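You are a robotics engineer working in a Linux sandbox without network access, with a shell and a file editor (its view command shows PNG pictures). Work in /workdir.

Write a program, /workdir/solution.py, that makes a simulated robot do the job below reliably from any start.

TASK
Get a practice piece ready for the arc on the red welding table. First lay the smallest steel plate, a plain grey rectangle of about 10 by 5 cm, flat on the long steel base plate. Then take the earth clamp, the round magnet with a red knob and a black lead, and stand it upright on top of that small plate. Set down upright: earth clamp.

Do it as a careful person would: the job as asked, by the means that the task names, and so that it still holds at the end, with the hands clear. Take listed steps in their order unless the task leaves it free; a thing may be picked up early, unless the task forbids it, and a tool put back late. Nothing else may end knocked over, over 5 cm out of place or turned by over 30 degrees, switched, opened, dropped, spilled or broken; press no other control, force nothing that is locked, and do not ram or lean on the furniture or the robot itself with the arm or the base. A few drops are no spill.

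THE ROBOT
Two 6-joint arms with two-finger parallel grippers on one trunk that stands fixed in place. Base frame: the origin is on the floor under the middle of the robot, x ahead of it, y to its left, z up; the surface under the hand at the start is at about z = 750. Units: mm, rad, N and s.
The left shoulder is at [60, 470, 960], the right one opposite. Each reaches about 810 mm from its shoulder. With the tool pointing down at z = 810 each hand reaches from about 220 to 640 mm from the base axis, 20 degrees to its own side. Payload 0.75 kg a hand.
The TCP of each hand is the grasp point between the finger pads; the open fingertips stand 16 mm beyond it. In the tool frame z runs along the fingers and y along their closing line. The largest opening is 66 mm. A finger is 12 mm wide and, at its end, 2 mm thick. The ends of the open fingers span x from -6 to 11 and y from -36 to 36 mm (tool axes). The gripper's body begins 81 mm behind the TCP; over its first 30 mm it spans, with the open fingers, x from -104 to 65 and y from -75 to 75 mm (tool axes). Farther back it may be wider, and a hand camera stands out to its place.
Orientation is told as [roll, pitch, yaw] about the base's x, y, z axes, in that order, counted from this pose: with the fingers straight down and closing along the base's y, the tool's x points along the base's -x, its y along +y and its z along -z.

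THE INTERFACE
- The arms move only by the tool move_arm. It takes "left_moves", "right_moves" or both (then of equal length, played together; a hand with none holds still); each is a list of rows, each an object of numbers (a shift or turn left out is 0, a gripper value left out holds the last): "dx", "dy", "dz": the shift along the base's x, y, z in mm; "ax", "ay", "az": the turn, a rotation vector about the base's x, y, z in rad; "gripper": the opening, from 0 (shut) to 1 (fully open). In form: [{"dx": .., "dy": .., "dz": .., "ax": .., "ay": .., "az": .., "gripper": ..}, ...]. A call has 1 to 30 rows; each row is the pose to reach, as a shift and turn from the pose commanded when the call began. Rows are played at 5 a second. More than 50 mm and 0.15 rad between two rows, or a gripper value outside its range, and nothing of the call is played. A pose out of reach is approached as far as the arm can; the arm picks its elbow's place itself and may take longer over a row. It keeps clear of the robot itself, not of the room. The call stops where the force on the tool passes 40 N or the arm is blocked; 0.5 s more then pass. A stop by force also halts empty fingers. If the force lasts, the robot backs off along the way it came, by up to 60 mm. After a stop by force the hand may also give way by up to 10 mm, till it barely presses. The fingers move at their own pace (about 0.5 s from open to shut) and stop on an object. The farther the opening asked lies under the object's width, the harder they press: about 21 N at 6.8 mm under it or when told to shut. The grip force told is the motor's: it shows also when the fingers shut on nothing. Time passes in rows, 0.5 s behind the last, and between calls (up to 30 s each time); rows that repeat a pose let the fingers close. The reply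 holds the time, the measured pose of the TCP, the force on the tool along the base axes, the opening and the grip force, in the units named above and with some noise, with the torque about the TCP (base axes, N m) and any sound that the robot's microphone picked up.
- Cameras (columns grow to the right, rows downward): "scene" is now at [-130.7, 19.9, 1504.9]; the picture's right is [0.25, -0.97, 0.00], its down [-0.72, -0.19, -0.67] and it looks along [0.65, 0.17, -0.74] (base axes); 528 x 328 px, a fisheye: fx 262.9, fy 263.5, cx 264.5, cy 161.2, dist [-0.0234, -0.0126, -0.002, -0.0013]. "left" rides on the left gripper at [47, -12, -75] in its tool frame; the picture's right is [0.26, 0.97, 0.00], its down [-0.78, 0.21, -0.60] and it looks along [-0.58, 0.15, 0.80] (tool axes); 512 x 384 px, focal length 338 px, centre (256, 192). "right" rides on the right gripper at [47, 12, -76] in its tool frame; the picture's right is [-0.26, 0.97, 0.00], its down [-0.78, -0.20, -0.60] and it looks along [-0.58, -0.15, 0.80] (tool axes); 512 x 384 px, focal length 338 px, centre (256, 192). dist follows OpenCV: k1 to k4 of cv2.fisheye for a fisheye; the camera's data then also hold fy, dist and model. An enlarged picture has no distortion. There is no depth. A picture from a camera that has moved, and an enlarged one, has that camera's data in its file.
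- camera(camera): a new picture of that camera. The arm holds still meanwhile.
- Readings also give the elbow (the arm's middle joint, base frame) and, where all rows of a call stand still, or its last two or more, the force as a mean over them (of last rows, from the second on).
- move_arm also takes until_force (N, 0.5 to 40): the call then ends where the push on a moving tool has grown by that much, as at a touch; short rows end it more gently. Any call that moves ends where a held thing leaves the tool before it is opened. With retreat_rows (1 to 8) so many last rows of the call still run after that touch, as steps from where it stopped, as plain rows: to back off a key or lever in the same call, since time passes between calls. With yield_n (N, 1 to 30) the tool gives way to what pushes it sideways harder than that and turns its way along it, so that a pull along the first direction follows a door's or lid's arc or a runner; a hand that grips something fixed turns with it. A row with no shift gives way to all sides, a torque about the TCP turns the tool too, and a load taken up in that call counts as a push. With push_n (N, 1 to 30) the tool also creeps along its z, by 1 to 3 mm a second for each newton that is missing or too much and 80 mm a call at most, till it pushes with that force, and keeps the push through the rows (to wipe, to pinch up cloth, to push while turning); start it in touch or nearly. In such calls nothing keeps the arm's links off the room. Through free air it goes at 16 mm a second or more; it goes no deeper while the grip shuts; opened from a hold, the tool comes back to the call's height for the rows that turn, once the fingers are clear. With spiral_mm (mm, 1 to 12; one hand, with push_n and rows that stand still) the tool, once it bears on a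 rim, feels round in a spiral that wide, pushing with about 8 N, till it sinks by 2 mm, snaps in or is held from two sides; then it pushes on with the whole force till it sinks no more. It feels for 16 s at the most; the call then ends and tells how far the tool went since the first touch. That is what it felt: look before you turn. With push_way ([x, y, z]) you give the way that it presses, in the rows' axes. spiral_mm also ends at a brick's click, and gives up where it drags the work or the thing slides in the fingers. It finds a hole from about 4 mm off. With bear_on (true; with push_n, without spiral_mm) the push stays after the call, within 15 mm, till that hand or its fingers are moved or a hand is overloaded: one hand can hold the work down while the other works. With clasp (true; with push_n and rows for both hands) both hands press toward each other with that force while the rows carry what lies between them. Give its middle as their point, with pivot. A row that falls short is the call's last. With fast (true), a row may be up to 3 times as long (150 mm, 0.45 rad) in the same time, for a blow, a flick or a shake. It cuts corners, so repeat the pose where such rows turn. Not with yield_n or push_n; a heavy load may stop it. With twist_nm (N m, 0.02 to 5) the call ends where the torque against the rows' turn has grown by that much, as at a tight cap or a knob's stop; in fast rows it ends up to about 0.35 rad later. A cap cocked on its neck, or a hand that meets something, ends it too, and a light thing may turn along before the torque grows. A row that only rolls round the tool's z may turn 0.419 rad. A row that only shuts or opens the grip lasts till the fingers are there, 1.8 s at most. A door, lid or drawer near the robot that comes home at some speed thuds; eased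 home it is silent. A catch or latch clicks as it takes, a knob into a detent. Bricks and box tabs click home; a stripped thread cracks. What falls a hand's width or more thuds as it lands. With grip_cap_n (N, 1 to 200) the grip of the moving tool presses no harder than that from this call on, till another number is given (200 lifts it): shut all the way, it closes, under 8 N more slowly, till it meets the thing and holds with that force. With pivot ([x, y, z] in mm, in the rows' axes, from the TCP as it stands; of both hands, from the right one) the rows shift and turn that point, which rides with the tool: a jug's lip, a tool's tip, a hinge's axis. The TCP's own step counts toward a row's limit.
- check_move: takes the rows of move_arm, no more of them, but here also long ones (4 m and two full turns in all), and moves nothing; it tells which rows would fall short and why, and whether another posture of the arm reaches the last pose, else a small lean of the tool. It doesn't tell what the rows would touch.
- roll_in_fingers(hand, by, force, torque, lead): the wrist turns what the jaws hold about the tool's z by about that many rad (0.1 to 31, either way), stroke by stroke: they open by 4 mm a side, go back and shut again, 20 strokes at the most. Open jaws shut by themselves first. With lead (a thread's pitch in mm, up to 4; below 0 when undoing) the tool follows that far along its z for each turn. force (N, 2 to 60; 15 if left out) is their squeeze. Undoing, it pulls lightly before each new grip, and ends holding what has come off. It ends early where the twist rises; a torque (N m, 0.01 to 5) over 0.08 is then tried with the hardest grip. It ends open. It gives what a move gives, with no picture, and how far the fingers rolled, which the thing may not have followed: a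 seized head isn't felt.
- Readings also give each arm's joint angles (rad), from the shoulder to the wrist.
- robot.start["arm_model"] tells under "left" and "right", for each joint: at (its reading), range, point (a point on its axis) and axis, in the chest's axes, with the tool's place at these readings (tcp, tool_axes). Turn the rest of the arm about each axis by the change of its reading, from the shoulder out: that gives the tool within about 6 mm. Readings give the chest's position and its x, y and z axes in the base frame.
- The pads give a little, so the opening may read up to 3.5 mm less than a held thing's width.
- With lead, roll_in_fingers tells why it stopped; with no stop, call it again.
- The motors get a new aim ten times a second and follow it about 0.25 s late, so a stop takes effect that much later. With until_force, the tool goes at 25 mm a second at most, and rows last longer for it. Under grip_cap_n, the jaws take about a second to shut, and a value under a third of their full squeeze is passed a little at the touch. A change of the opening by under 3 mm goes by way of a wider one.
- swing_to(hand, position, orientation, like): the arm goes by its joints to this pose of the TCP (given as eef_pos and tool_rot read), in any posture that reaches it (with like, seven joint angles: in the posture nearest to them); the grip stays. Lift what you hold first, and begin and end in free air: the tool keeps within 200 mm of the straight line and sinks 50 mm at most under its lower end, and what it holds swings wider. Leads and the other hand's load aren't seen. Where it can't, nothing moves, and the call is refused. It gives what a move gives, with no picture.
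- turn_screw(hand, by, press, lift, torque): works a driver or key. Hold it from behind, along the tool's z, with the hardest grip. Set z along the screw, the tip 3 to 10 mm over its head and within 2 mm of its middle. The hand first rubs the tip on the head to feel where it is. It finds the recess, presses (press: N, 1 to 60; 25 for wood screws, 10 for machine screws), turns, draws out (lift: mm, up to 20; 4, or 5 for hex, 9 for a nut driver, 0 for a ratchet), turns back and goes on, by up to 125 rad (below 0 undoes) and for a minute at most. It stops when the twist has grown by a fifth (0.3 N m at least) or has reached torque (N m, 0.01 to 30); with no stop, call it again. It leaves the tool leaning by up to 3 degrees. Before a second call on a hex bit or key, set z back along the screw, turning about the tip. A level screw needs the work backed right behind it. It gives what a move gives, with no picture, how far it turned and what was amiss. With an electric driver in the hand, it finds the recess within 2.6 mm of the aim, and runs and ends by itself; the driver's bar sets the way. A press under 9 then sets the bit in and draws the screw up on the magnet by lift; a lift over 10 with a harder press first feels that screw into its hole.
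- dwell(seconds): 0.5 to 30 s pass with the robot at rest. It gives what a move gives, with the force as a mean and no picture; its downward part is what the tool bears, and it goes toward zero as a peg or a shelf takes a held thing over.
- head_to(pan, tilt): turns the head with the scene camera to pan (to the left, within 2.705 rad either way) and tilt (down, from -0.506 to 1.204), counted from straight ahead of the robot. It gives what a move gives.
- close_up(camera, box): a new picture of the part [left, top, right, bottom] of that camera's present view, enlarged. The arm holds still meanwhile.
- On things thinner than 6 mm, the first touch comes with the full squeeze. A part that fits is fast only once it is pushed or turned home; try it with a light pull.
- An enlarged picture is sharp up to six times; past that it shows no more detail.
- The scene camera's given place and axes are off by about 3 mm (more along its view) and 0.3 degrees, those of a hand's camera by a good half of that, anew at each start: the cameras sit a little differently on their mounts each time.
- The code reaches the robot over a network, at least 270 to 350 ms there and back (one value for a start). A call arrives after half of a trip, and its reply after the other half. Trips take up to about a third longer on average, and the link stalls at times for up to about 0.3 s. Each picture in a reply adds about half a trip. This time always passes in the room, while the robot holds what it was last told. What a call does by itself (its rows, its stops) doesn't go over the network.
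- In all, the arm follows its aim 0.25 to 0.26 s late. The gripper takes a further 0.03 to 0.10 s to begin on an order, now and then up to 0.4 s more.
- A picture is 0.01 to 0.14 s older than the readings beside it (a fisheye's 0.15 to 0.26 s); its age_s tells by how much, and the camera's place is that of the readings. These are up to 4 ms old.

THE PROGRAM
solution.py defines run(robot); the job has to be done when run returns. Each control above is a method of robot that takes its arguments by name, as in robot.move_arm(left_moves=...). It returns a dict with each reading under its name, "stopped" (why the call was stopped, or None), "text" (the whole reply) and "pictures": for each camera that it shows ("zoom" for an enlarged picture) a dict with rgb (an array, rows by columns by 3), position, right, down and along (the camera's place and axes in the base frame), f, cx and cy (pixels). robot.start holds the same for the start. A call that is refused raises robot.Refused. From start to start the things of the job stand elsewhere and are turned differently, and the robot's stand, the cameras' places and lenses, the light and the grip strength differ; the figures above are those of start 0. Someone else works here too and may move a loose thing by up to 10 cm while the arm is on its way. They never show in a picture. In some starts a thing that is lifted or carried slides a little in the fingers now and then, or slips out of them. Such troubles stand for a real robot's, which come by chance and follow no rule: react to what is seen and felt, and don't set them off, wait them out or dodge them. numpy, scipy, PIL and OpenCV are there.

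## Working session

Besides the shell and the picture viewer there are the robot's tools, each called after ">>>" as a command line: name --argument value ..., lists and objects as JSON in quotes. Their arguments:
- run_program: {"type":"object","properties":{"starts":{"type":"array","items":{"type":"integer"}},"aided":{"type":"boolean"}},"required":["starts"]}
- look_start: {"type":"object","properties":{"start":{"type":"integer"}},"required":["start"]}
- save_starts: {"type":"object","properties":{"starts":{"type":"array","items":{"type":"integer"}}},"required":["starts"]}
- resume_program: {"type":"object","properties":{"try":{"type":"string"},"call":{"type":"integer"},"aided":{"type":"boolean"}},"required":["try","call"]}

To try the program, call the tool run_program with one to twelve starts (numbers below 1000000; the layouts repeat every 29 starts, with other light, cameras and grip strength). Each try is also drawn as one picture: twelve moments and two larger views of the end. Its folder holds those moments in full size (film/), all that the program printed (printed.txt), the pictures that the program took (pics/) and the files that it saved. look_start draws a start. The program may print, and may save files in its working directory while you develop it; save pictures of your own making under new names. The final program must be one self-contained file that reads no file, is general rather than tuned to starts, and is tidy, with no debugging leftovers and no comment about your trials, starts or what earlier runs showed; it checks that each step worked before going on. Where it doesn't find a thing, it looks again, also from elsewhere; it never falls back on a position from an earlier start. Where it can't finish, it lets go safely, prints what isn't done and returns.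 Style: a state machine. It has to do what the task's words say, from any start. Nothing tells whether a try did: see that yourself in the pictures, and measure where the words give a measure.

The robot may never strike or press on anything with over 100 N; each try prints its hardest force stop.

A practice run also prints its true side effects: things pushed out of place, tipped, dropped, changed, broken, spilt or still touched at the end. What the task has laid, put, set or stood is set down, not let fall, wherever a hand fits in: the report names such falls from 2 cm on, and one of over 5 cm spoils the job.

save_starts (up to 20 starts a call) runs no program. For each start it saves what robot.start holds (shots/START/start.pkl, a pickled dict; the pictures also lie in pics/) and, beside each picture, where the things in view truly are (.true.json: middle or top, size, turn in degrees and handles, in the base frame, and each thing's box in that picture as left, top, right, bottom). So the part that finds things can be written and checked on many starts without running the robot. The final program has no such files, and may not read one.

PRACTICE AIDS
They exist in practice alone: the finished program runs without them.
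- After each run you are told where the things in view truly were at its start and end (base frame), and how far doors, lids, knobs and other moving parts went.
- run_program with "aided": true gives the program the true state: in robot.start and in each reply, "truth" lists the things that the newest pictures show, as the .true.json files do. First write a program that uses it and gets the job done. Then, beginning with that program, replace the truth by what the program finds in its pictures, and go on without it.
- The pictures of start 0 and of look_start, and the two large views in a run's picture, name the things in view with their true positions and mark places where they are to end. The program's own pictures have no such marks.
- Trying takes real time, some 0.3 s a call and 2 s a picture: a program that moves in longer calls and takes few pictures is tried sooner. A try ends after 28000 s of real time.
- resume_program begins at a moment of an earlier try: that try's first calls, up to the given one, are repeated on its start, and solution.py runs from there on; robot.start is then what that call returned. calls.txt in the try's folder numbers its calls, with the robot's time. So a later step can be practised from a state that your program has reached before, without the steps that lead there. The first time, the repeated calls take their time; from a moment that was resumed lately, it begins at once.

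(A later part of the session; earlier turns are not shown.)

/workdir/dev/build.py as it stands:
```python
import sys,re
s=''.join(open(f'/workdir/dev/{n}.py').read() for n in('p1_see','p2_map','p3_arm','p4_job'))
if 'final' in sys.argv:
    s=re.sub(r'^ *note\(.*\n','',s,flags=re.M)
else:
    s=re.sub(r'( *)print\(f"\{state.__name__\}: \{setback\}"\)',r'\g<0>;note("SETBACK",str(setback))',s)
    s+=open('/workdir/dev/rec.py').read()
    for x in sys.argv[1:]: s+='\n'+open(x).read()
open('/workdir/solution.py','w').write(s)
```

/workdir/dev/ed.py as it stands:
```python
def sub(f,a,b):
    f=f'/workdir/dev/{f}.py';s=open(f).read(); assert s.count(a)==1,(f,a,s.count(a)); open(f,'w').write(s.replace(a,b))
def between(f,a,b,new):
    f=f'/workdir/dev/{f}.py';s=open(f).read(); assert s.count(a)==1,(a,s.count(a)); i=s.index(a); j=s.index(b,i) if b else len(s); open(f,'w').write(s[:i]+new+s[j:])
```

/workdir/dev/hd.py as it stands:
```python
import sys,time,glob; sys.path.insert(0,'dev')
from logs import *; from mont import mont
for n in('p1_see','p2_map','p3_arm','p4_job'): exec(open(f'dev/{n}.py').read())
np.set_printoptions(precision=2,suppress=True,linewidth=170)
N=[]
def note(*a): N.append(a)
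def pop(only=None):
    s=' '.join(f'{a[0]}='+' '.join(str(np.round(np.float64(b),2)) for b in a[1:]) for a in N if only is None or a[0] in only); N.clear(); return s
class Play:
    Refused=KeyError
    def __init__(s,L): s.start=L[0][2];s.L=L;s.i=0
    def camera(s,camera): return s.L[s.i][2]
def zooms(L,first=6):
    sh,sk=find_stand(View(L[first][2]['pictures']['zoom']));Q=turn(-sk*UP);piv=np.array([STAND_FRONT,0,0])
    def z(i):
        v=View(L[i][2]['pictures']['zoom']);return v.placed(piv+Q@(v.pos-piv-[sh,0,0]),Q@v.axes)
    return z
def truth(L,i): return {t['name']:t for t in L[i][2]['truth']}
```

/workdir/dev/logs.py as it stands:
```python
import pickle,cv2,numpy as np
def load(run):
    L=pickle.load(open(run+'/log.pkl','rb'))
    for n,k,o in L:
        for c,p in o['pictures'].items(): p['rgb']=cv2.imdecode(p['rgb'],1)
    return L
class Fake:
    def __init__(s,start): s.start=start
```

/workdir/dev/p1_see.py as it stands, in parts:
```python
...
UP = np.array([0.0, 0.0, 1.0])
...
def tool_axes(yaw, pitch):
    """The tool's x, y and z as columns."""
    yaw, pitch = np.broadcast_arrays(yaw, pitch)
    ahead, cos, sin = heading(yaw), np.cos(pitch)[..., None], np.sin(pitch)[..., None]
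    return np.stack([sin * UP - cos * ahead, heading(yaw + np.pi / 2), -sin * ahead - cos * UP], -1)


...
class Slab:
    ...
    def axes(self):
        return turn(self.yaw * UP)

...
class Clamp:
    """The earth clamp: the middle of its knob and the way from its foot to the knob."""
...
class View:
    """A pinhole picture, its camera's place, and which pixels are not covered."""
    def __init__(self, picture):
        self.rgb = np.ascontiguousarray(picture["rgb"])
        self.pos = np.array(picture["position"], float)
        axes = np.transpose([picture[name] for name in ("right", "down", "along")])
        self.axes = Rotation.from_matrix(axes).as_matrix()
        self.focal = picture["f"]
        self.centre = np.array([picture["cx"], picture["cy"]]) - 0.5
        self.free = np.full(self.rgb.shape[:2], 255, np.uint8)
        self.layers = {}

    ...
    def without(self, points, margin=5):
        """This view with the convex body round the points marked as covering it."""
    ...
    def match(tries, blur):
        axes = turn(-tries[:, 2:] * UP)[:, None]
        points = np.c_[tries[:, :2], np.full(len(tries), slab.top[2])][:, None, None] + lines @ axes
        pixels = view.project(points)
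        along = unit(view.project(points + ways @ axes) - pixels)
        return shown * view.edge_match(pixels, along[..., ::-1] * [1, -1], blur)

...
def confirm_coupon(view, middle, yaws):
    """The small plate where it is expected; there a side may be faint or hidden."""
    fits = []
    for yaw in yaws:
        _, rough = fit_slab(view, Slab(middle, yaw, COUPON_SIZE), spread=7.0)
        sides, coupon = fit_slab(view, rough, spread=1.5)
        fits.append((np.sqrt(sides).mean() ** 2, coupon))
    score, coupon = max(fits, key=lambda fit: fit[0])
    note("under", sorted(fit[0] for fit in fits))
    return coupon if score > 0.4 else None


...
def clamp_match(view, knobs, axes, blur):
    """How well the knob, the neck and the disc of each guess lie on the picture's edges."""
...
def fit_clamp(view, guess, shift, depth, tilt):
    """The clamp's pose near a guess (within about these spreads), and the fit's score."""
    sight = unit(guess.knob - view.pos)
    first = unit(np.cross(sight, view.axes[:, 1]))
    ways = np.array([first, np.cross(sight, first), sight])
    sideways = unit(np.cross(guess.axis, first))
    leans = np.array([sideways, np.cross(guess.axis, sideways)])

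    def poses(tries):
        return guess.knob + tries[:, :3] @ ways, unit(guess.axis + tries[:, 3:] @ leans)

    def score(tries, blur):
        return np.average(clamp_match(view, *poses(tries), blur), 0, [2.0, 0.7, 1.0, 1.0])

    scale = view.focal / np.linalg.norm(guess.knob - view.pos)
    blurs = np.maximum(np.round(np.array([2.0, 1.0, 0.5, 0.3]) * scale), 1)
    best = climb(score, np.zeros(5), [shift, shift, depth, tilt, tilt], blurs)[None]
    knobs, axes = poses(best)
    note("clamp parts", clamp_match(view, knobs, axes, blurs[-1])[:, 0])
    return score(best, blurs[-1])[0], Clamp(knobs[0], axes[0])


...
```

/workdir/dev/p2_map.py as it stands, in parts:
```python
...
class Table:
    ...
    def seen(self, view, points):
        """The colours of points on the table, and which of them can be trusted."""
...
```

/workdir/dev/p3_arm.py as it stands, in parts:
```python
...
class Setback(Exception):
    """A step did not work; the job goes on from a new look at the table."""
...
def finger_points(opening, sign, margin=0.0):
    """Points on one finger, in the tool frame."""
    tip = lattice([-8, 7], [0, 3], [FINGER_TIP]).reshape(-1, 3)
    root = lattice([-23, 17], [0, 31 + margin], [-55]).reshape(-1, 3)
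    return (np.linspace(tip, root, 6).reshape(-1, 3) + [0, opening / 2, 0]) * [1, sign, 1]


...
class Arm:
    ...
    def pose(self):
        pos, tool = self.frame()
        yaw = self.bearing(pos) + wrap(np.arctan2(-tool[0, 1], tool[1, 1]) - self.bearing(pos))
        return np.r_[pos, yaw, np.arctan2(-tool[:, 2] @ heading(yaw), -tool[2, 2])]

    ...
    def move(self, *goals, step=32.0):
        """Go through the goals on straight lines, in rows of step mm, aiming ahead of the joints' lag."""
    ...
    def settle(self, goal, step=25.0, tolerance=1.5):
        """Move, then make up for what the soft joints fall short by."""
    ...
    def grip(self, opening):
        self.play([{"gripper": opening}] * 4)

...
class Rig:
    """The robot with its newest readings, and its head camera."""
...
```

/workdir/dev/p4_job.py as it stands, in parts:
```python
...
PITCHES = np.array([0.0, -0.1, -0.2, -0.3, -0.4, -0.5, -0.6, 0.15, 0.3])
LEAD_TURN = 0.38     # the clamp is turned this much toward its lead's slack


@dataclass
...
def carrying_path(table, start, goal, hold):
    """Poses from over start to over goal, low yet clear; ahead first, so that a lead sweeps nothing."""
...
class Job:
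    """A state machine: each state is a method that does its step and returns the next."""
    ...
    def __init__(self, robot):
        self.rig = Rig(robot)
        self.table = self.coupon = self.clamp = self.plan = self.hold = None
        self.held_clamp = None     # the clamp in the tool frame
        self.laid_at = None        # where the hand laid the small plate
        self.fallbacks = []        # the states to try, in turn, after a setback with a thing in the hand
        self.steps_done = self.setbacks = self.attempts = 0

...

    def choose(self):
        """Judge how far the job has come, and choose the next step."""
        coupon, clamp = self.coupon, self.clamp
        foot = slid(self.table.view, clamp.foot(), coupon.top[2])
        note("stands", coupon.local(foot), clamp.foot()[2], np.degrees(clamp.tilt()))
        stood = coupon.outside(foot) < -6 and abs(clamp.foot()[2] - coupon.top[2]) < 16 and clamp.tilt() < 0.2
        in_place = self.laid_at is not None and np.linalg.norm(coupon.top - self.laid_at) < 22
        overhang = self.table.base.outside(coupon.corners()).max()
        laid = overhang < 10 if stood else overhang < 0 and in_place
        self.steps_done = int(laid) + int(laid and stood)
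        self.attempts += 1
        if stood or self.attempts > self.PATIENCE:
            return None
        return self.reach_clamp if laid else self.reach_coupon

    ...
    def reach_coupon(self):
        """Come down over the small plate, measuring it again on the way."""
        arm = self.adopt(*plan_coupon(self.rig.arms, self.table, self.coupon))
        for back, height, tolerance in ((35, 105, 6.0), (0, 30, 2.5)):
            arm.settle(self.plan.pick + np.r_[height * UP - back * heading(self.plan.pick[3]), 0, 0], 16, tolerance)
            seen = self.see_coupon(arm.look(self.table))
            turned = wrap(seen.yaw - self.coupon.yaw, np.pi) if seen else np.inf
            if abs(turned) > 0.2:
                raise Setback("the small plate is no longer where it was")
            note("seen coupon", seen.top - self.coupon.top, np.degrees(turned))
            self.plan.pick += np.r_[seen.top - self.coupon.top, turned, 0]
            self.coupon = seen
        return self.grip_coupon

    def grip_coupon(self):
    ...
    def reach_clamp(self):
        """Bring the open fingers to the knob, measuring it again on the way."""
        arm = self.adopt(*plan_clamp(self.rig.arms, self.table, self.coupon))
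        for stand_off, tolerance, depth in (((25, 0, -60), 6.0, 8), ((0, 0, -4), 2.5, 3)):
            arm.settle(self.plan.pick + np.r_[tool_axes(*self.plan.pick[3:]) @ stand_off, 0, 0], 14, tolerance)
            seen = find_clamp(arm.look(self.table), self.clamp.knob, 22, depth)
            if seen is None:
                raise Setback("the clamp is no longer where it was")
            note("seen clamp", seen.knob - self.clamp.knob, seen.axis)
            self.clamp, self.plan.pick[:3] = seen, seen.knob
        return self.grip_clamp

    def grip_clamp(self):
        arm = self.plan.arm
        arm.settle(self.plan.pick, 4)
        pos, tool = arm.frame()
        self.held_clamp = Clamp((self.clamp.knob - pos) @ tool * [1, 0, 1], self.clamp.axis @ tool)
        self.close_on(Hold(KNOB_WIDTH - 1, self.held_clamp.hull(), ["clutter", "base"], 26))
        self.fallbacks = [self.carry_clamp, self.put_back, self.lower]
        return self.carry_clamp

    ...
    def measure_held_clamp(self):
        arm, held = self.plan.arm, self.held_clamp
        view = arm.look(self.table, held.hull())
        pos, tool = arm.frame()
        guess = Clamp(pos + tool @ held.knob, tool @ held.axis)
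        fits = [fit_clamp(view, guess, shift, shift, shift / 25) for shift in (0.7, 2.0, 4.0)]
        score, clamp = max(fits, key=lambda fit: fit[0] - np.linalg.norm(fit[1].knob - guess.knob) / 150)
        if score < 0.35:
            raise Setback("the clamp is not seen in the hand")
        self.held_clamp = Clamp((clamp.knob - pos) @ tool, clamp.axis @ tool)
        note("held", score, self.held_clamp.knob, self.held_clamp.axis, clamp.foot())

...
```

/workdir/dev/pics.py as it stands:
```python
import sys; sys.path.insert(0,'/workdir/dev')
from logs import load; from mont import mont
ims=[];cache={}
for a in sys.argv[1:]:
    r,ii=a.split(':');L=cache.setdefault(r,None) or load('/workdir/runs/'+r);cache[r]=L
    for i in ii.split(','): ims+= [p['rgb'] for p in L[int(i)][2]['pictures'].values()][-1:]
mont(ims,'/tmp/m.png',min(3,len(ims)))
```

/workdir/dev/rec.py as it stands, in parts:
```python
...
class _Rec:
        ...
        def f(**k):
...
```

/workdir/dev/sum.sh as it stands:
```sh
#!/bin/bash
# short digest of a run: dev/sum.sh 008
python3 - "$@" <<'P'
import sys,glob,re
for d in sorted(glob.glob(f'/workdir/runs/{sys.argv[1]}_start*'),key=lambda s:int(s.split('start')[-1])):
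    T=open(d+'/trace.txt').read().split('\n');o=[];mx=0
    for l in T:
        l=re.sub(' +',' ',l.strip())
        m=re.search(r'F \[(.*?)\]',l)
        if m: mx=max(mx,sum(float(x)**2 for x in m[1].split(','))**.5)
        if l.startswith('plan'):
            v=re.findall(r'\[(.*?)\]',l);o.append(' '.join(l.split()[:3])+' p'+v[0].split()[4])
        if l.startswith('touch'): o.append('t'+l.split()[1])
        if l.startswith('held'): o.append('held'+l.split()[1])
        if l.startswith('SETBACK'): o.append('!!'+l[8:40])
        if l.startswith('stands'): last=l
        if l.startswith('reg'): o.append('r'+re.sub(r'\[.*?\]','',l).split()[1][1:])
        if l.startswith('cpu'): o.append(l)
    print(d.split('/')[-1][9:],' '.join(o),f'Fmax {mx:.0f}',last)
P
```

View /tmp/m.png

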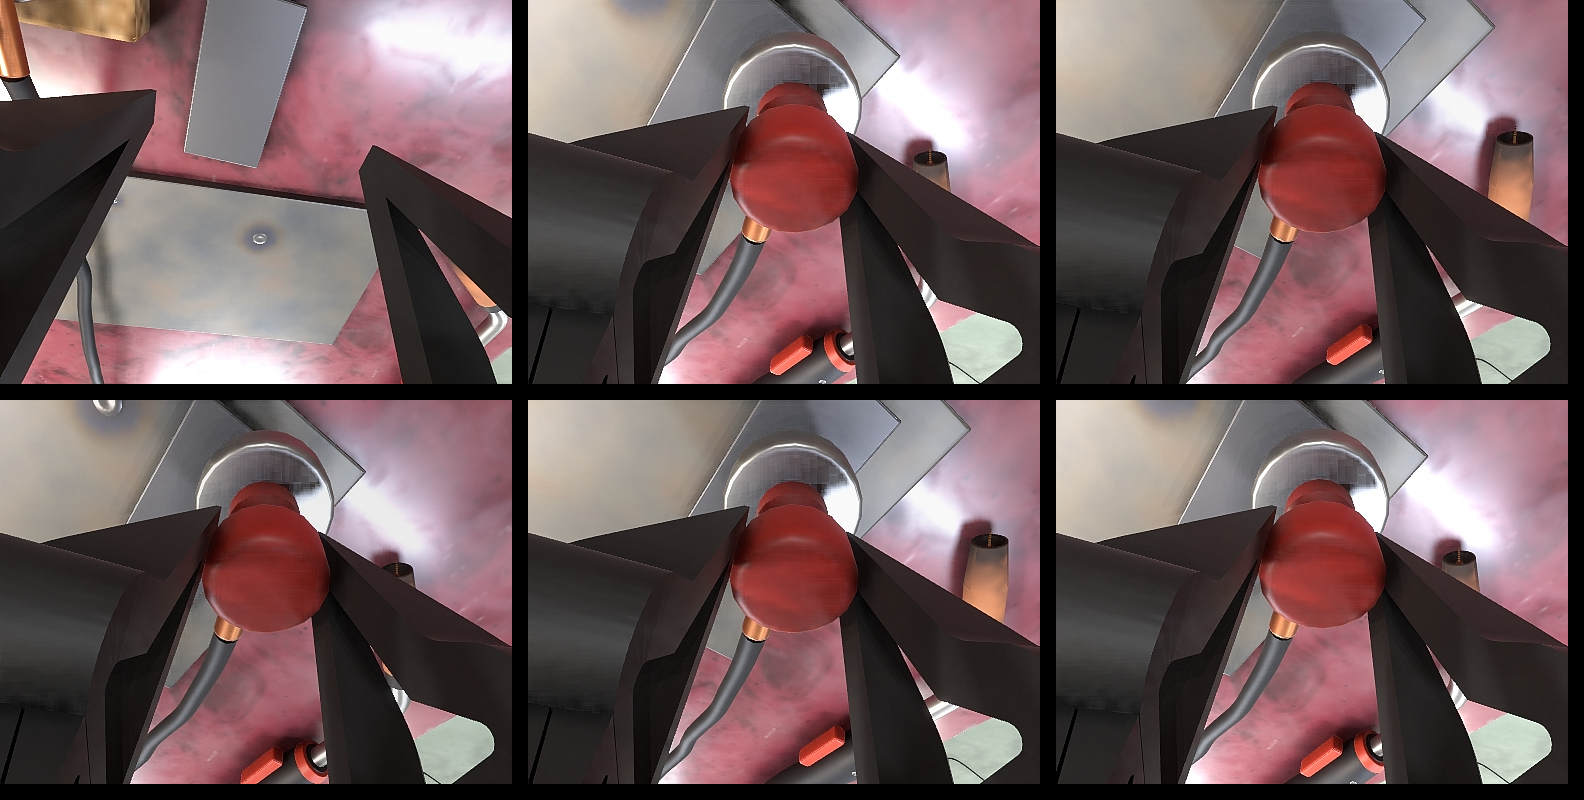

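```bash
cd /workdir; cat > dev/heldset.py <<'P'
exec(open('/workdir/dev/hd.py').read())
import re,pickle,os
S=[]
for d in sorted(glob.glob('runs/0[01][0-9]_start*')):
    if int(d[5:8])<8 or not os.path.exists(d+'/log.pkl'): continue
    T=open(d+'/trace.txt').read().split('\n');L=None;seq=[]
    for l in T:
        m=re.match(r'#(\d+) camera (left|right)',l)
        if m: last=int(m[1]),m[2]
        if l.strip().startswith('plan'): pitch=float(re.findall(r'\[(.*?)\]',l)[0].split()[4]); seq=[]
        if l.strip().startswith('held'):
            L=L or load(d); rig=Rig(Play(L)); arm=[a for a in rig.arms if a.side==last[1]][0]
            pic=L[last[0]][2]['pictures'][last[1]]
            if not seq: S.append((d[5:],pitch,arm.camera_pos,arm.camera_axes,seq))
            seq.append((pic,L[last[0]-1][2][last[1]+'_gripper_width']))
pickle.dump(S,open('/tmp/held.pkl','wb')); print(len(S))
P
python3 dev/heldset.py
cat > dev/heldtest.py <<'P'
exec(open('/workdir/dev/hd.py').read())
import pickle
S=pickle.load(open('/tmp/held.pkl','rb'))
def setup(pic,w,cp,ca):
    v=View(pic);tool=v.axes@ca.T;pos=v.pos-tool@cp
    for sign in(1,-1): v=v.without(pos+finger_points(w,sign,5)@tool.T)
    return v,pos,tool
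if __name__=='__main__':
  for name,pitch,cp,ca,seq in S:
    if name not in('010_start1005','009_start27','009_start28','009_start213'): continue
    held=Clamp(np.array([0,0,-1.]),UP@tool_axes(0.,pitch))
    for pic,w in seq:
        v,pos,tool=setup(pic,w,cp,ca);g=Clamp(pos+tool@held.knob,tool@held.axis);N.clear()
        print(name,'guess',clamp_match(v,g.knob[None],g.axis[None],1)[:,0])
        fits=[fit_clamp(v,g,s,s,s/25) for s in(.7,2.,4.)]
        for (s,c),n in zip(fits,N): print('   ',round(s,2),(c.knob-pos)@tool,c.axis@tool,n[1])
        s,c=max(fits,key=lambda fit: fit[0] - np.linalg.norm(fit[1].knob - g.knob) / 150);held=Clamp((c.knob-pos)@tool,c.axis@tool)
P
python3 dev/heldtest.py
```

```text
35
009_start213 guess [0.03 0.1  0.22 0.3 ]
    0.55 [-1.6  -2.43 -7.15] [-0.07  0.03 -1.  ] [0.43 0.7  0.58 0.68]
    0.55 [-1.63 -2.35 -7.13] [-0.08  0.03 -1.  ] [0.42 0.7  0.58 0.68]
    0.54 [-1.61 -2.44 -7.16] [-0.08  0.03 -1.  ] [0.41 0.7  0.58 0.68]
009_start213 guess [0.32 0.71 0.55 0.7 ]
    0.53 [-2.29 -3.14 -5.51] [-0.09  0.   -1.  ] [0.31 0.72 0.6  0.75]
    0.53 [-2.34 -3.12 -5.46] [-0.09  0.   -1.  ] [0.31 0.72 0.61 0.75]
    0.4 [ 3.89 -4.54 -1.59] [ 0.17 -0.04 -0.98] [0.21 0.   0.73 0.75]
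009_start27 guess [0.23 0.29 0.34 0.39]
    0.52 [ 1.32 -0.44 -2.25] [-0.21 -0.07 -0.98] [0.39 0.86 0.35 0.7 ]
    0.5 [ 1.14  0.57 -2.62] [-0.23 -0.02 -0.97] [0.36 0.87 0.43 0.6 ]
    0.5 [ 1.19  0.55 -2.79] [-0.23 -0.02 -0.97] [0.36 0.87 0.43 0.59]
009_start27 guess [0.31 0.85 0.29 0.65]
    0.43 [ 1.74  1.03 -3.41] [-0.2  -0.   -0.98] [0.32 0.79 0.24 0.6 ]
    0.45 [ 1.72  1.12 -3.39] [-0.21 -0.   -0.98] [0.34 0.82 0.29 0.58]
    0.39 [ 3.28  1.59 25.97] [ 0.06 -0.22 -0.97] [0.34 0.   0.59 0.55]
009_start28 guess [-0.01  0.11  0.56  0.26]
    0.71 [5.47 2.5  6.4 ] [-0.18  0.07 -0.98] [0.71 0.88 0.61 0.7 ]
    0.71 [5.47 2.5  6.37] [-0.18  0.07 -0.98] [0.71 0.88 0.61 0.69]
    0.7 [5.46 2.51 6.39] [-0.18  0.07 -0.98] [0.68 0.88 0.61 0.7 ]
009_start28 guess [0.71 0.87 0.55 0.67]
    0.7 [5.36 2.51 6.68] [-0.18  0.07 -0.98] [0.71 0.87 0.57 0.69]
    0.68 [5.36 2.51 6.7 ] [-0.18  0.07 -0.98] [0.67 0.87 0.57 0.69]
    0.68 [5.36 2.51 6.67] [-0.18  0.07 -0.98] [0.68 0.87 0.57 0.69]
010_start1005 guess [0.24 0.27 0.33 0.5 ]
    0.58 [ 0.02  1.33 -2.47] [ 0. -0. -1.] [0.45 0.77 0.55 0.72]
    0.45 [ 4.34 -4.46  0.58] [ 0.18 -0.17 -0.97] [0.26 0.   0.79 0.79]
    0.58 [ 0.12  1.38 -2.69] [ 0. -0. -1.] [0.46 0.77 0.55 0.72]
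010_start1005 guess [0.44 0.77 0.57 0.73]
    0.45 [ 4.53 -4.49  0.11] [ 0.18 -0.17 -0.97] [0.26 0.   0.79 0.79]
    0.43 [ 4.07 -2.67  0.88] [ 0.17 -0.13 -0.98] [0.23 0.   0.78 0.78]
    0.43 [ 4.4  -1.22  0.2 ] [ 0.18 -0.09 -0.98] [0.23 0.   0.79 0.78]
010_start1005 guess [0.21 0.   0.79 0.76]
    0.42 [ 4.29 -2.5   0.74] [ 0.18 -0.12 -0.98] [0.2  0.   0.8  0.79]
    0.48 [  8.06  -0.95 -10.27] [ 0.23 -0.06 -0.97] [0.38 0.   0.77 0.73]
    0.59 [ 0.06  1.42 -2.69] [-0.01 -0.   -1.  ] [0.46 0.78 0.57 0.72]
010_start1005 guess [0.44 0.8  0.55 0.7 ]
    0.44 [ 4.66 -1.57 -0.64] [ 0.18 -0.09 -0.98] [0.25 0.   0.79 0.79]
    0.44 [ 4.38 -1.63  0.3 ] [ 0.17 -0.1  -0.98] [0.24 0.   0.78 0.79]
    0.45 [ 4.69 -4.47 -0.05] [ 0.18 -0.17 -0.97] [0.27 0.   0.79 0.79]
010_start1005 guess [0.24 0.39 0.34 0.61]
    0.59 [ 0.41  1.34 -1.27] [-0. -0. -1.] [0.47 0.78 0.58 0.71]
    0.45 [ 4.86 -4.21  0.98] [ 0.17 -0.16 -0.97] [0.26 0.   0.79 0.79]
    0.59 [ 0.38  1.36 -1.2 ] [-0.01 -0.   -1.  ] [0.47 0.78 0.59 0.71]
010_start1005 guess [0.44 0.77 0.56 0.72]
    0.58 [ 0.42  1.35 -1.2 ] [-0.01 -0.   -1.  ] [0.44 0.78 0.57 0.71]
    0.49 [ 0.37  1.41 -1.02] [ 0.02  0.02 -1.  ] [0.41 0.46 0.41 0.76]
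    0.58 [ 0.42  1.37 -1.21] [-0.01 -0.   -1.  ] [0.44 0.78 0.57 0.71]
```

```bash
cd /workdir; python3 - <<'P'
exec(open('/workdir/dev/ed.py').read())
sub('p1_see','np.round(np.array([2.0, 1.0, 0.5, 0.3]) * scale), 1)','np.round(np.minimum([2.0, 1.0, 0.5, 0.3], shift) * scale), 1)')
P
cat > dev/heldtest2.py <<'P'
__name__='x'
exec(open('/workdir/dev/heldtest.py').read())
for name,pitch,cp,ca,seq in S:
    held=Clamp(np.array([0,0,-1.]),UP@tool_axes(0.,pitch));o=[]
    for pic,w in seq:
        v,pos,tool=setup(pic,w,cp,ca);g=Clamp(pos+tool@held.knob,tool@held.axis);N.clear()
        fits=[fit_clamp(v,g,s,s,s/25) for s in(.3,.6,1,2.,4.)]
        s,c=max(fits,key=lambda fit: fit[0] - np.linalg.norm(fit[1].knob - g.knob) / 150);held=Clamp((c.knob-pos)@tool,c.axis@tool)
        o.append(f'{s:.2f}({sum(f[0]>s-.03 for f in fits)}) {np.round(held.knob,1)} {held.axis[:2]}')
    print(name[4:],pitch,' | '.join(o))
P
python3 dev/heldtest2.py | sed 's/  */ /g'
```

```text
start10 -0.1 0.57(5) [ 1.3 0.5 -1.4] [-0.12 -0. ]
start12 -0.1 0.56(5) [ 0.4 -1.2 -0.3] [-0.09 -0. ]
start13 0.0 0.58(5) [-0.1 2.5 -1.7] [-0.01 -0.01]
start14 0.0 0.54(5) [ 0.8 -0.9 -0.6] [ 0. -0.02]
start15 -0.1 0.58(4) [ 2.6 -0.2 -3.3] [-0.18 -0.01]
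start16 -0.4 0.55(5) [0.7 1.1 0.8] [-0.43 0.01]
start20 0.0 0.57(5) [ 0.8 1.5 -0.8] [-0.01 0. ]
start21 0.0 0.61(5) [-1.2 3.2 1.3] [-0.14 -0.01]
start6 0.0 0.60(4) [-0.3 -2. -0.4] [-0.11 -0.04]
start8 -0.1 0.57(5) [ 0.4 -1.1 -0.3] [-0.09 -0.02]
start102 -0.1 0.53(4) [ 1.8 -0.8 -0.9] [-0.2 -0.02] | 0.51(5) [ 1.4 -0.3 -0.6] [-0.21 -0.01]
start213 -0.1 0.56(5) [-1.5 -2.4 -7.2] [-0.07 0.03] | 0.53(4) [-2.3 -3.1 -5.5] [-0.09 0. ]
start22 -0.1 0.62(5) [ 2.4 -0.6 -1.8] [-0.09 0. ] | 0.60(5) [ 2.4 -0.5 -1.8] [-0.09 0.01]
start23 0.0 0.54(5) [ 0.8 0.2 -1.7] [-0. -0.] | 0.58(5) [ 0.8 0.2 -1.8] [-0.01 -0. ]
start24 0.0 0.54(5) [-1.2 -0.8 0.6] [-0.04 0.03] | 0.54(5) [-0.8 -1.1 0.2] [-0.04 0.03]
start25 0.0 0.54(3) [ 0.5 -1.3 -1.4] [ 0. -0.] | 0.55(3) [ 0.4 -1.3 -1.2] [-0. -0.]
start26 0.0 0.56(5) [ 0.1 -2.2 -1.6] [-0.01 -0.01] | 0.55(5) [ 0.1 -2.3 -1.7] [-0.01 -0.02]
start27 -0.3 0.56(1) [-0.9 1.5 -1. ] [-0.29 -0. ] | 0.49(1) [-0.8 1. -0.7] [-0.29 -0.01]
start28 -0.2 0.71(3) [5.5 2.5 6.4] [-0.17 0.07] | 0.70(5) [5.3 2.5 6.7] [-0.18 0.07]
start324 0.0 0.65(5) [ 1. -0.9 -2.9] [-0.05 -0.01] | 0.64(5) [ 1. -1. -2.9] [-0.05 -0.01]
start435 0.0 0.60(4) [ 0.4 -0.8 -1.1] [-0.07 -0.03] | 0.57(5) [ 0.2 -0.6 -0.5] [-0.08 -0.03]
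start546 0.0 0.54(5) [ 0.9 -3.1 -1.8] [-0. 0.] | 0.54(5) [ 1. -3.2 -2. ] [-0.01 -0. ]
start1001 -0.2 0.51(4) [ 0.3 -0.5 -2.8] [-0.2 -0.01] | 0.48(4) [ 0.3 -0.6 -2.9] [-0.2 -0.01]
start1002 -0.5 0.58(4) [2.5 0.3 8. ] [-0.53 -0. ] | 0.59(5) [1.7 0.2 8.5] [-0.56 -0. ]
start1003 0.0 0.54(5) [ 0.5 1.2 -3.2] [ 0.01 -0. ] | 0.55(5) [ 0.4 1. -3.2] [ 0. -0.01]
start1004 0.0 0.60(5) [ 0.4 0.1 -3.4] [0. 0.01] | 0.60(5) [ 0.4 0.1 -3.3] [-0. 0.]
start1005 0.0 0.58(4) [ 0.1 1.4 -2.7] [ 0. -0.] | 0.59(3) [ 0. 1.4 -2.5] [-0. -0.] | 0.59(4) [ 0.1 1.4 -2.7] [-0.01 -0. ] | 0.57(3) [ 0. 1.4 -2.6] [-0.01 -0. ]
start1005 0.0 0.59(4) [ 0.4 1.4 -1.2] [-0. -0.] | 0.58(4) [ 0.4 1.4 -1.2] [-0.01 -0. ]
start1006 0.0 0.55(5) [ 0.1 1.5 -1.5] [ 0. -0.] | 0.54(5) [ 0.2 1.5 -1.7] [-0.01 -0. ]
start1007 -0.1 0.61(5) [ 3. -0.2 -2.8] [-0.09 0. ] | 0.61(5) [ 3. -0.2 -2.8] [-0.09 0. ]
start1008 -0.2 0.57(3) [-3.9 3.9 -1.5] [-0.24 0.02] | 0.55(2) [-3.8 3.9 -1.6] [-0.24 0.02]
start1009 0.0 0.53(5) [ 1.4 -1.2 -2.4] [-0.01 -0.02] | 0.56(5) [ 1.5 -1.2 -2.5] [-0.02 -0.02]
start1010 0.0 0.59(5) [ 1.7 0.8 -1.9] [-0.01 -0. ] | 0.58(5) [ 1.7 0.8 -2. ] [-0.02 -0.01]
start1011 0.0 0.58(5) [ 0.5 1.3 -1.7] [-0. -0.] | 0.57(5) [ 0.6 1.3 -2.1] [-0. 0.]
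start102 -0.1 0.62(5) [ 2.1 -0.3 -0.6] [-0.09 -0. ] | 0.54(5) [ 1.3 -0.4 1.2] [-0.1 -0.01]
```

```bash
cd /workdir; python3 - <<'P'
import glob,re,numpy as np
for d in sorted(glob.glob('runs/009*')+glob.glob('runs/010*')):
    T=[l.strip() for l in open(d+'/trace.txt')];o=''
    for i,l in enumerate(T):
        g=lambda l,k=0:np.array(re.findall(r'\[(.*?)\]',l)[k].split(),float)
        if l.startswith('plan'): k=g(l)[:3];o=f'head {k[2]:.0f}'
        if l.startswith('seen clamp'): k=k+g(l);o+=f' -> {k[2]:.1f} {np.round(g(l)[:2])} ax{g(l,1)[:2]}'
        if l.startswith('state carry_clamp'): o+=' grip '+str(np.round(g(T[i-1])[:3]-k));
        if l.startswith('held'): print(d[9:],re.sub(' +',' ',o),np.round(g(l)));break
P
```

```text
start102 head 822 -> 826.0 [-3. -1.] ax[ 0. -0.] -> 825.8 [-0. -0.] ax[ 0. -0.] grip [ 1. 1. -0.] [ 2. -1. -1.]
start213 head 823 -> 827.2 [-2. -0.] ax[ 0.02 -0. ] -> 827.2 [0. 0.] ax[ 0.02 -0. ] grip [-1. 4. -5.] [-2. -2. -7.]
start22 head 828 -> 827.1 [ 1. -0.] ax[ 0.01 -0.01] -> 827.2 [ 0. -0.] ax[ 0.01 -0.01] grip [ 1. 0. -0.] [ 2. -1. -2.]
start23 head 826 -> 826.8 [-1. -0.] ax[0.01 0. ] -> 826.6 [-0. -0.] ax[ 0. -0.01] grip [ 0. 0. -0.] [ 1. -0. -2.]
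start24 head 823 -> 824.9 [-2. -0.] ax[-0. -0.01] -> 825.7 [-0. -0.] ax[ 0.01 -0.01] grip [ 0. -1. 0.] [ 1. -2. -2.]
start25 head 824 -> 826.0 [-1. -0.] ax[-0. -0.01] -> 826.8 [-0. -0.] ax[ 0. -0.01] grip [-0. 1. 0.] [ 1. -1. -1.]
start26 head 827 -> 827.6 [-1. -1.] ax[ 0. -0.] -> 826.9 [-0. -0.] ax[-0. -0.01] grip [0. 0. 0.] [ 0. -2. -2.]
start27 head 827 -> 828.2 [-1. 0.] ax[0. 0.] -> 827.9 [ 1. -0.] ax[0.02 0. ] grip [-1. 0. -1.] [ 1.  0. -2.]
start28 head 828 -> 829.3 [-1. 1.] ax[-0.02 0.02] -> 827.5 [ 2. -1.] ax[ 0.02 -0.01] grip [ 1. -0. 0.] [6. 2. 6.]
start324 head 821 -> 825.2 [-2. -1.] ax[-0.01 -0.01] -> 826.2 [-1. 0.] ax[-0. -0.01] grip [ 0. 1. -1.] [ 1. -1. -3.]
start435 head 826 -> 826.1 [-1. -0.] ax[ 0.01 -0. ] -> 826.4 [-1. -0.] ax[ 0.01 -0. ] grip [-0. -1. 0.] [ 1. -2. -1.]
start546 head 823 -> 825.4 [-2. -0.] ax[-0. -0.01] -> 825.8 [-1. 0.] ax[ 0. -0.01] grip [ 1. -1. -0.] [ 2. -3. -2.]
start1001 head 820 -> 825.6 [-3. -1.] ax[ 0.01 -0.01] -> 825.8 [-0. 0.] ax[ 0.01 -0. ] grip [ 1. 1. -1.] [ 1.  0. -4.]
start1002 head 822 -> 826.1 [-2. 2.] ax[0.06 0.01] -> 825.9 [-0. -0.] ax[0.05 0.01] grip [ 1. -0. -0.] [2. 1. 9.]
start1003 head 824 -> 826.8 [-2. -0.] ax[-0. -0.] -> 827.5 [-0. -0.] ax[-0. -0.01] grip [ 0. 1. -2.] [ 0.  1. -3.]
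start1004 head 820 -> 825.2 [-3. -1.] ax[-0.01 -0. ] -> 826.1 [-1. 0.] ax[-0. -0.01] grip [ 0. 1. -2.] [-1.  2. -2.]
start1005 head 821 -> 826.3 [-5. -1.] ax[ 0. -0.01] -> 826.7 [-0. 0.] ax[ 0. -0.01] grip [ 0. 1. -1.] [ 1.  1. -3.]
start1006 head 821 -> 825.9 [-3. -1.] ax[ 0. -0.01] -> 826.7 [-0. -0.] ax[ 0.01 -0.01] grip [ 0. 1. -1.] [-0.  2. -1.]
start1007 head 832 -> 828.5 [ 3. -0.] ax[ 0.01 -0. ] -> 827.8 [ 1. -0.] ax[ 0.03 -0. ] grip [ 1. -1. 0.] [ 3. -0. -2.]
start1008 head 822 -> 825.6 [-3. -0.] ax[ 0.01 -0. ] -> 825.9 [-1. 0.] ax[-0. 0.] grip [-1. 2. -2.] [-4.  4. -2.]
start1009 head 827 -> 827.5 [ 0. -0.] ax[-0.01 -0.01] -> 827.7 [-0. 0.] ax[ 0. -0.01] grip [ 1. -1. -0.] [ 2. -1. -3.]
start1010 head 820 -> 824.6 [-4. -0.] ax[ 0. -0.] -> 826.0 [-1. -0.] ax[-0. -0.01] grip [ 1. -0. 0.] [ 2.  1. -2.]
start1011 head 822 -> 826.2 [-3. -1.] ax[-0. -0.] -> 826.6 [-1. 0.] ax[ 0. -0.] grip [ 0. -0. -1.] [ 1.  1. -2.]
start102 head 821 -> 826.3 [-4. -0.] ax[0.01 0. ] -> 826.0 [ 0. -0.] ax[ 0.02 -0. ] grip [1. 0. 1.] [ 2. -0. -1.]
```

```bash
cd /workdir; python3 - <<'P'
exec(open('/workdir/dev/ed.py').read())
sub('p4_job','for shift in (0.7, 2.0, 4.0)]','for shift in (0.3, 0.6, 1.0, 2.0, 4.0)]')
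sub('p4_job','''        arm.settle(self.plan.pick, 4)
''','''        self.plan.pick[:3] += GRIP_DEPTH * tool_axes(*self.plan.pick[3:])[:, 2]
        arm.settle(self.plan.pick, 4)
''')
sub('p4_job','''LEAD_TURN = 0.38     # the clamp is turned this much toward its lead's slack
''','''LEAD_TURN = 0.38     # the clamp is turned this much toward its lead's slack
GRIP_DEPTH = 3.0     # the knob's middle lies this far behind the TCP, well in from the fingertips
''')
sub('p1_see','''        self.free = np.full(self.rgb.shape[:2], 255, np.uint8)
''','''        self.free = np.zeros(self.rgb.shape[:2], np.uint8)
        self.free[4:-4, 4:-4] = 255
''')
sub('p1_see','np.sqrt(sides).mean() ** 2','np.sqrt(np.sort(sides)[-3:]).mean() ** 2')
sub('p1_see','return coupon if score > 0.4 else None','return coupon if score > 0.43 else None')
sub('p4_job','((35, 105, 6.0), (0, 30, 2.5))','((42, 105, 6.0), (0, 30, 2.5))')
between('p4_job','            if abs(turned) > 0.2:','        return self.grip_coupon','''            if abs(turned) > 0.2:
                self.doubt("small plate", self.coupon.top)
            else:
                note("seen coupon", seen.top - self.coupon.top, np.degrees(turned))
                self.plan.pick += np.r_[seen.top - self.coupon.top, turned, 0]
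                self.coupon = seen
''')
between('p4_job','''            if seen is None:
                raise Setback("the clamp is no''','        return self.grip_clamp','''            if seen is None:
                self.doubt("clamp", self.clamp.knob)
            else:
                note("seen clamp", seen.knob - self.clamp.knob, seen.axis)
                self.clamp, self.plan.pick[:3] = seen, seen.knob
''')
sub('p4_job','''    def choose(self):''','''    def doubt(self, name, place):
        """Start over for a thing that the hand's camera misses, unless the head has since found it there again."""
        if self.missed_at is None or np.linalg.norm(place - self.missed_at) > 8:
            self.missed_at = place
            raise Setback(f"the {name} is not seen where it was")

    def choose(self):''')
sub('p4_job','''        self.fallbacks = []        #''','''        self.missed_at = None      # where a hand's camera last missed a thing
        self.fallbacks = []        #''')
P
cat > dev/inj_drop.py <<'P'
_carry=Job.carry
def _c(self,goal):
    if self.hold.width<40 and not hasattr(self,'_dropped'):
        self._dropped=1;arm=self.plan.arm
        f=np.random.default_rng(int(abs(self.rig.robot.start['left_eef_pos'][0])*10)).uniform(0.1,0.95)
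        path=carrying_path(self.table,arm.pose(),goal,self.hold);arm.settle(path[0],5,5.0)
        arm.move(*path[1:max(int(f*len(path)),2)],step=16)
        print('test: let go at share',round(f,2),np.round(arm.pose(),2));arm.grip(1.0);raise Setback('test drop')
    _carry(self,goal)
Job.carry=_c
Job.PATIENCE=4
P
python3 dev/build.py dev/inj_drop.py
```

```text
(no output)
```

>>> run_program --starts '[1005,1012,1013,1014,1015,1016]'

```text
start 1005: the program ran to its end; ended at 169 s after 103 calls; force stops 0; side effects: none; picture: runs/011_start1005/film.png
truly, at the start (base frame, mm): steel coupon middle [353.0, 155.0, 753.0], turned 175.0 degrees; steel base plate middle [517.0, 59.0, 754.0], turned -90.0 degrees; magnetic earth clamp middle [309.0, 59.0, 808.0], turned -90.0 degrees; sanding block middle [301.0, 50.0, 765.0], turned -90.0 degrees; gas nozzle middle [473.0, 371.0, 762.0], turned -40.0 degrees; thin test plate middle [552.0, -48.0, 769.0], turned -95.0 degrees; thick test plate middle [548.0, -53.0, 762.0], turned -87.0 degrees; welded test plate middle [568.0, -55.0, 774.0], turned -52.0 degrees; torch trigger middle [646.0, 401.0, 766.0], slid to -0.0 (shut 0.0, open 5.0); welding torch middle [626.0, 390.0, 765.0], turned -40.0 degrees
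truly, at the end (base frame, mm): steel coupon middle [492.0, 242.0, 761.0], turned 179.0 degrees; steel base plate middle [517.0, 59.0, 754.0], turned -90.0 degrees; magnetic earth clamp middle [503.0, 250.0, 792.0], turned -62.0 degrees; gas nozzle middle [473.0, 371.0, 762.0], turned -40.0 degrees; torch trigger middle [646.0, 401.0, 766.0], slid to -0.0 (shut 0.0, open 5.0); welding torch middle [626.0, 390.0, 765.0], turned -40.0 degrees
truly, parts that move: torch trigger slides from 0 (shut) to 5 (open) mm: -0 at the start, -0 to -0 on the way, -0 at the end
test: let go at share 0.44 [3.5211e+02 1.1489e+02 8.3796e+02 1.4000e-01 0.0000e+00]
carry_clamp: test drop
Done.

start 1012: the program ran to its end; ended at 189 s after 112 calls; force stops 0; side effects: none; picture: runs/011_start1012/film.png
truly, at the start (base frame, mm): steel coupon middle [256.0, 223.0, 753.0], turned 169.0 degrees; steel base plate middle [517.0, 9.0, 754.0], turned -90.0 degrees; magnetic earth clamp middle [309.0, 9.0, 808.0], turned -90.0 degrees; gas nozzle middle [473.0, 321.0, 762.0], turned -40.0 degrees; sanding block middle [301.0, 0.0, 765.0], turned -90.0 degrees; thin test plate middle [552.0, -98.0, 769.0], turned -95.0 degrees; thick test plate middle [548.0, -103.0, 762.0], turned -87.0 degrees; welded test plate middle [568.0, -105.0, 774.0], turned -52.0 degrees; torch trigger middle [646.0, 351.0, 766.0], slid to -0.0 (shut 0.0, open 5.0); welding torch middle [626.0, 340.0, 765.0], turned -40.0 degrees
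truly, at the end (base frame, mm): steel coupon middle [509.0, 180.0, 761.0], turned 175.0 degrees; steel base plate middle [517.0, 9.0, 754.0], turned -90.0 degrees; magnetic earth clamp middle [524.0, 184.0, 792.0], turned -60.0 degrees; gas nozzle middle [473.0, 321.0, 762.0], turned -40.0 degrees; torch trigger middle [646.0, 351.0, 766.0], slid to -0.0 (shut 0.0, open 5.0); welding torch middle [626.0, 340.0, 765.0], turned -40.0 degrees
truly, parts that move: torch trigger slides from 0 (shut) to 5 (open) mm: -0 at the start, -0 to -0 on the way, -0 at the end
test: let go at share 0.66 [4.0364e+02 1.0070e+02 8.3988e+02 2.3000e-01 0.0000e+00]
carry_clamp: test drop
Done.

start 1013: the program ran to its end; ended at 185 s after 109 calls; force stops 0; side effects: none; picture: runs/011_start1013/film.png
truly, at the start (base frame, mm): steel coupon middle [327.0, 194.0, 753.0], turned 165.0 degrees; steel base plate middle [567.0, -41.0, 754.0], turned -90.0 degrees; magnetic earth clamp middle [359.0, -41.0, 808.0], turned -90.0 degrees; sanding block middle [351.0, -50.0, 765.0], turned -90.0 degrees; gas nozzle middle [523.0, 271.0, 762.0], turned -40.0 degrees; thin test plate middle [602.0, -148.0, 769.0], turned -95.0 degrees; torch trigger middle [696.0, 301.0, 766.0], slid to -0.0 (shut 0.0, open 5.0); thick test plate middle [598.0, -153.0, 762.0], turned -87.0 degrees; welded test plate middle [618.0, -155.0, 774.0], turned -52.0 degrees; welding torch middle [676.0, 290.0, 765.0], turned -40.0 degrees
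truly, at the end (base frame, mm): steel coupon middle [557.0, 130.0, 761.0], turned 174.0 degrees; steel base plate middle [567.0, -41.0, 754.0], turned -90.0 degrees; magnetic earth clamp middle [567.0, 137.0, 793.0], turned -61.0 degrees; gas nozzle middle [523.0, 271.0, 762.0], turned -40.0 degrees
truly, parts that move: torch trigger slides from 0 (shut) to 5 (open) mm: -0 at the start, -0 to -0 on the way, -0 at the end
test: let go at share 0.75 [ 4.7403e+02  8.4010e+01  8.3911e+02 -3.3000e-01 -2.9000e-01]
carry_clamp: test drop
Done.

start 1014: the program ran to its end; ended at 193 s after 114 calls; force stops 0; side effects: none; picture: runs/011_start1014/film.png
truly, at the start (base frame, mm): steel coupon middle [337.0, 157.0, 753.0], turned 68.0 degrees; steel base plate middle [567.0, -41.0, 754.0], turned -90.0 degrees; magnetic earth clamp middle [359.0, -41.0, 808.0], turned -90.0 degrees; sanding block middle [351.0, -50.0, 765.0], turned -90.0 degrees; gas nozzle middle [523.0, 271.0, 762.0], turned -40.0 degrees; thin test plate middle [602.0, -148.0, 769.0], turned -95.0 degrees; thick test plate middle [598.0, -153.0, 762.0], turned -87.0 degrees; welded test plate middle [618.0, -155.0, 774.0], turned -52.0 degrees; torch trigger middle [696.0, 301.0, 766.0], slid to -0.0 (shut 0.0, open 5.0)
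truly, at the end (base frame, mm): steel coupon middle [559.0, 136.0, 761.0], turned 0.0 degrees; steel base plate middle [567.0, -41.0, 754.0], turned -90.0 degrees; magnetic earth clamp middle [571.0, 140.0, 793.0], turned -69.0 degrees; gas nozzle middle [523.0, 271.0, 762.0], turned -40.0 degrees
truly, parts that move: torch trigger slides from 0 (shut) to 5 (open) mm: -0 at the start, -0 to -0 on the way, -0 at the end
test: let go at share 0.17 [ 3.6439e+02 -3.9640e+01  8.3892e+02 -7.7000e-01 -3.1000e-01]
carry_clamp: test drop
Done.

start 1015: the program ran to its end; ended at 178 s after 106 calls; force stops 0; side effects: none; picture: runs/011_start1015/film.png
truly, at the start (base frame, mm): steel coupon middle [347.0, 149.0, 753.0], turned -21.0 degrees; steel base plate middle [517.0, 9.0, 754.0], turned -90.0 degrees; magnetic earth clamp middle [309.0, 9.0, 808.0], turned -90.0 degrees; gas nozzle middle [473.0, 321.0, 762.0], turned -40.0 degrees; sanding block middle [301.0, 0.0, 765.0], turned -90.0 degrees; torch trigger middle [646.0, 351.0, 766.0], slid to -0.0 (shut 0.0, open 5.0); welding torch middle [626.0, 340.0, 765.0], turned -40.0 degrees; thin test plate middle [552.0, -98.0, 769.0], turned -95.0 degrees; thick test plate middle [548.0, -103.0, 762.0], turned -87.0 degrees; welded test plate middle [568.0, -105.0, 774.0], turned -52.0 degrees
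truly, at the end (base frame, mm): steel coupon middle [508.0, 190.0, 761.0], turned 0.0 degrees; steel base plate middle [517.0, 9.0, 754.0], turned -90.0 degrees; magnetic earth clamp middle [518.0, 198.0, 792.0], turned -59.0 degrees; gas nozzle middle [473.0, 321.0, 762.0], turned -40.0 degrees; torch trigger middle [646.0, 351.0, 766.0], slid to -0.0 (shut 0.0, open 5.0); welding torch middle [626.0, 340.0, 765.0], turned -40.0 degrees; tacked steel tee middle [700.0, -450.0, 778.0], turned -90.0 degrees
truly, parts that move: torch trigger slides from 0 (shut) to 5 (open) mm: -0 at the start, -0 to -0 on the way, -0 at the end
test: let go at share 0.43 [3.6086e+02 6.0060e+01 8.3695e+02 1.4000e-01 1.0000e-02]
carry_clamp: test drop
Done.

start 1016: the program ran to its end; ended at 197 s after 111 calls; force stops 0; side effects: none; picture: runs/011_start1016/film.png
truly, at the start (base frame, mm): steel coupon middle [341.0, 145.0, 753.0], turned 88.0 degrees; steel base plate middle [567.0, 9.0, 754.0], turned -90.0 degrees; magnetic earth clamp middle [359.0, 9.0, 808.0], turned -90.0 degrees; sanding block middle [351.0, 0.0, 765.0], turned -90.0 degrees; gas nozzle middle [523.0, 321.0, 762.0], turned -40.0 degrees; thick test plate middle [598.0, -103.0, 762.0], turned -87.0 degrees; thin test plate middle [602.0, -98.0, 769.0], turned -95.0 degrees; welded test plate middle [618.0, -105.0, 774.0], turned -52.0 degrees; torch trigger middle [696.0, 351.0, 766.0], slid to -0.0 (shut 0.0, open 5.0)
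truly, at the end (base frame, mm): steel coupon middle [562.0, 187.0, 761.0], turned 180.0 degrees; steel base plate middle [567.0, 9.0, 754.0], turned -90.0 degrees; magnetic earth clamp middle [573.0, 197.0, 792.0], turned -64.0 degrees; gas nozzle middle [523.0, 321.0, 762.0], turned -40.0 degrees
truly, parts that move: torch trigger slides from 0 (shut) to 5 (open) mm: -0 at the start, -0 to -0 on the way, -0 at the end
test: let go at share 0.29 [ 3.8161e+02  3.0380e+01  8.3863e+02 -3.3000e-01 -2.1000e-01]
carry_clamp: test drop
Done.
```

```bash
cd /workdir; dev/sum.sh 011 | sed 's/ r\.[0-9]*//g'; A=""; for d in runs/011_*; do n=$(awk '/test drop/{f=1} f&&/close_up/{c++; if(c==2){print substr($1,2); exit}}' $d/trace.txt); A="$A ${d#runs/}:$n"; awk '/test drop/{f=1} f&&/found/{print; exit}' $d/trace.txt | sed 's/.*clamp/clamp/'; done; python3 dev/pics.py $A; awk '/test drop/{f=1} f&&/state carry_clamp/{g=1} g{print; if(c++>8) exit}' runs/011_start1013/trace.txt | cut -c1-130
```

```text
1005 plan 9.08 left p0. t0.64 t-0.35 plan 0. left p0. !!test drop plan 0. left p0. held0.57 held0.59 t0.88 cpu 21.5 Fmax 25 stands [ 1.27 -0.82 0. ] 761.53 3.69
1012 plan 5.16 left p0. t1.28 t1.39 plan 0.04 left p0. !!test drop plan 0.04 left p0. held0.54 held0.57 t-0.05 cpu 21.61 Fmax 30 stands [ 2.93 -2.88 0. ] 762.78 2.6
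1013 plan 17.7 left p-0.2 t1. t0.24 plan 5.57 left p-0.3 !!test drop plan 5.55 left p-0.3 held0.56 held0.52 t-0.2 cpu 21.24 Fmax 31 stands [-3. 1.89 0. ] 765.51 4.67
1014 plan 20.94 left p-0.2 t0.54 t0.34 plan 5.94 left p-0.3 !!test drop plan 5.94 left p-0.3 held0.55 held0.54 t-0.32 cpu 22.51 Fmax 28 stands [-2.16 1.45 0. ] 767.09 1.92
1015 plan 5.03 left p0. t-1.49 t-1.13 plan 0. left p0. !!test drop plan 0. left p0. held0.51 held0.53 t-1.77 cpu 23.16 Fmax 25 stands [ 1.55 -0.54 0. ] 762.88 1.36
1016 plan 14.45 left p-0.1 t-1.15 t0.62 plan 3.5 left p-0.2 !!test drop plan 3.5 left p-0.2 held0.52 held0.57 t-1.44 cpu 22.63 Fmax 29 stands [ 1.05 -4.54 0. ] 765.46 2.4
clamp([354.09 116.83 793.35] [-0.06 -0.01 1. ])
clamp([389.61 83.06 799.68] [-0.06 -0. 1. ])
clamp([463.49 73.19 800.42] [-0.07 -0.01 1. ])
clamp([362.79 -36.4 825.6 ] [ 0.02 -0.01 1. ])
clamp([358.09 51.33 797.36] [-0.06 -0. 1. ])
clamp([387.67 26.32 826.84] [ 0.13 -0.01 0.99])
    state carry_clamp
    path [26. 26. 26. 26. 26. 26. 26. 26. 26.]
#86 t=148.0 l n=8 [457.93 76.02 816.48 -0.6 -0.26] F [-1.2, 0.9, -12.5] w 28.3  
#87 t=150.1 l n=6 [460.99 70.48 836.37 -0.6 -0.3 ] F [1.6, -2.0, -10.5] w 28.3  
#88 t=153.1 l n=11 [527.93 155.19 840.65 -0.24 -0.31] F [2.4, -2.5, -9.5] w 28.3  
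#89 camera left 
    reg [-0.28 -0.29 -0.06] [ 2.09 -2.27 0.26] 0.5 [-1.46 -0.13 0.03 0.51 3.38 -2.82]
    clamp parts [0.22 0.79 0.71 0.75]
    clamp parts [0.4 0.77 0.59 0.7 ]
    clamp parts [0.4 0.77 0.59 0.71]
```

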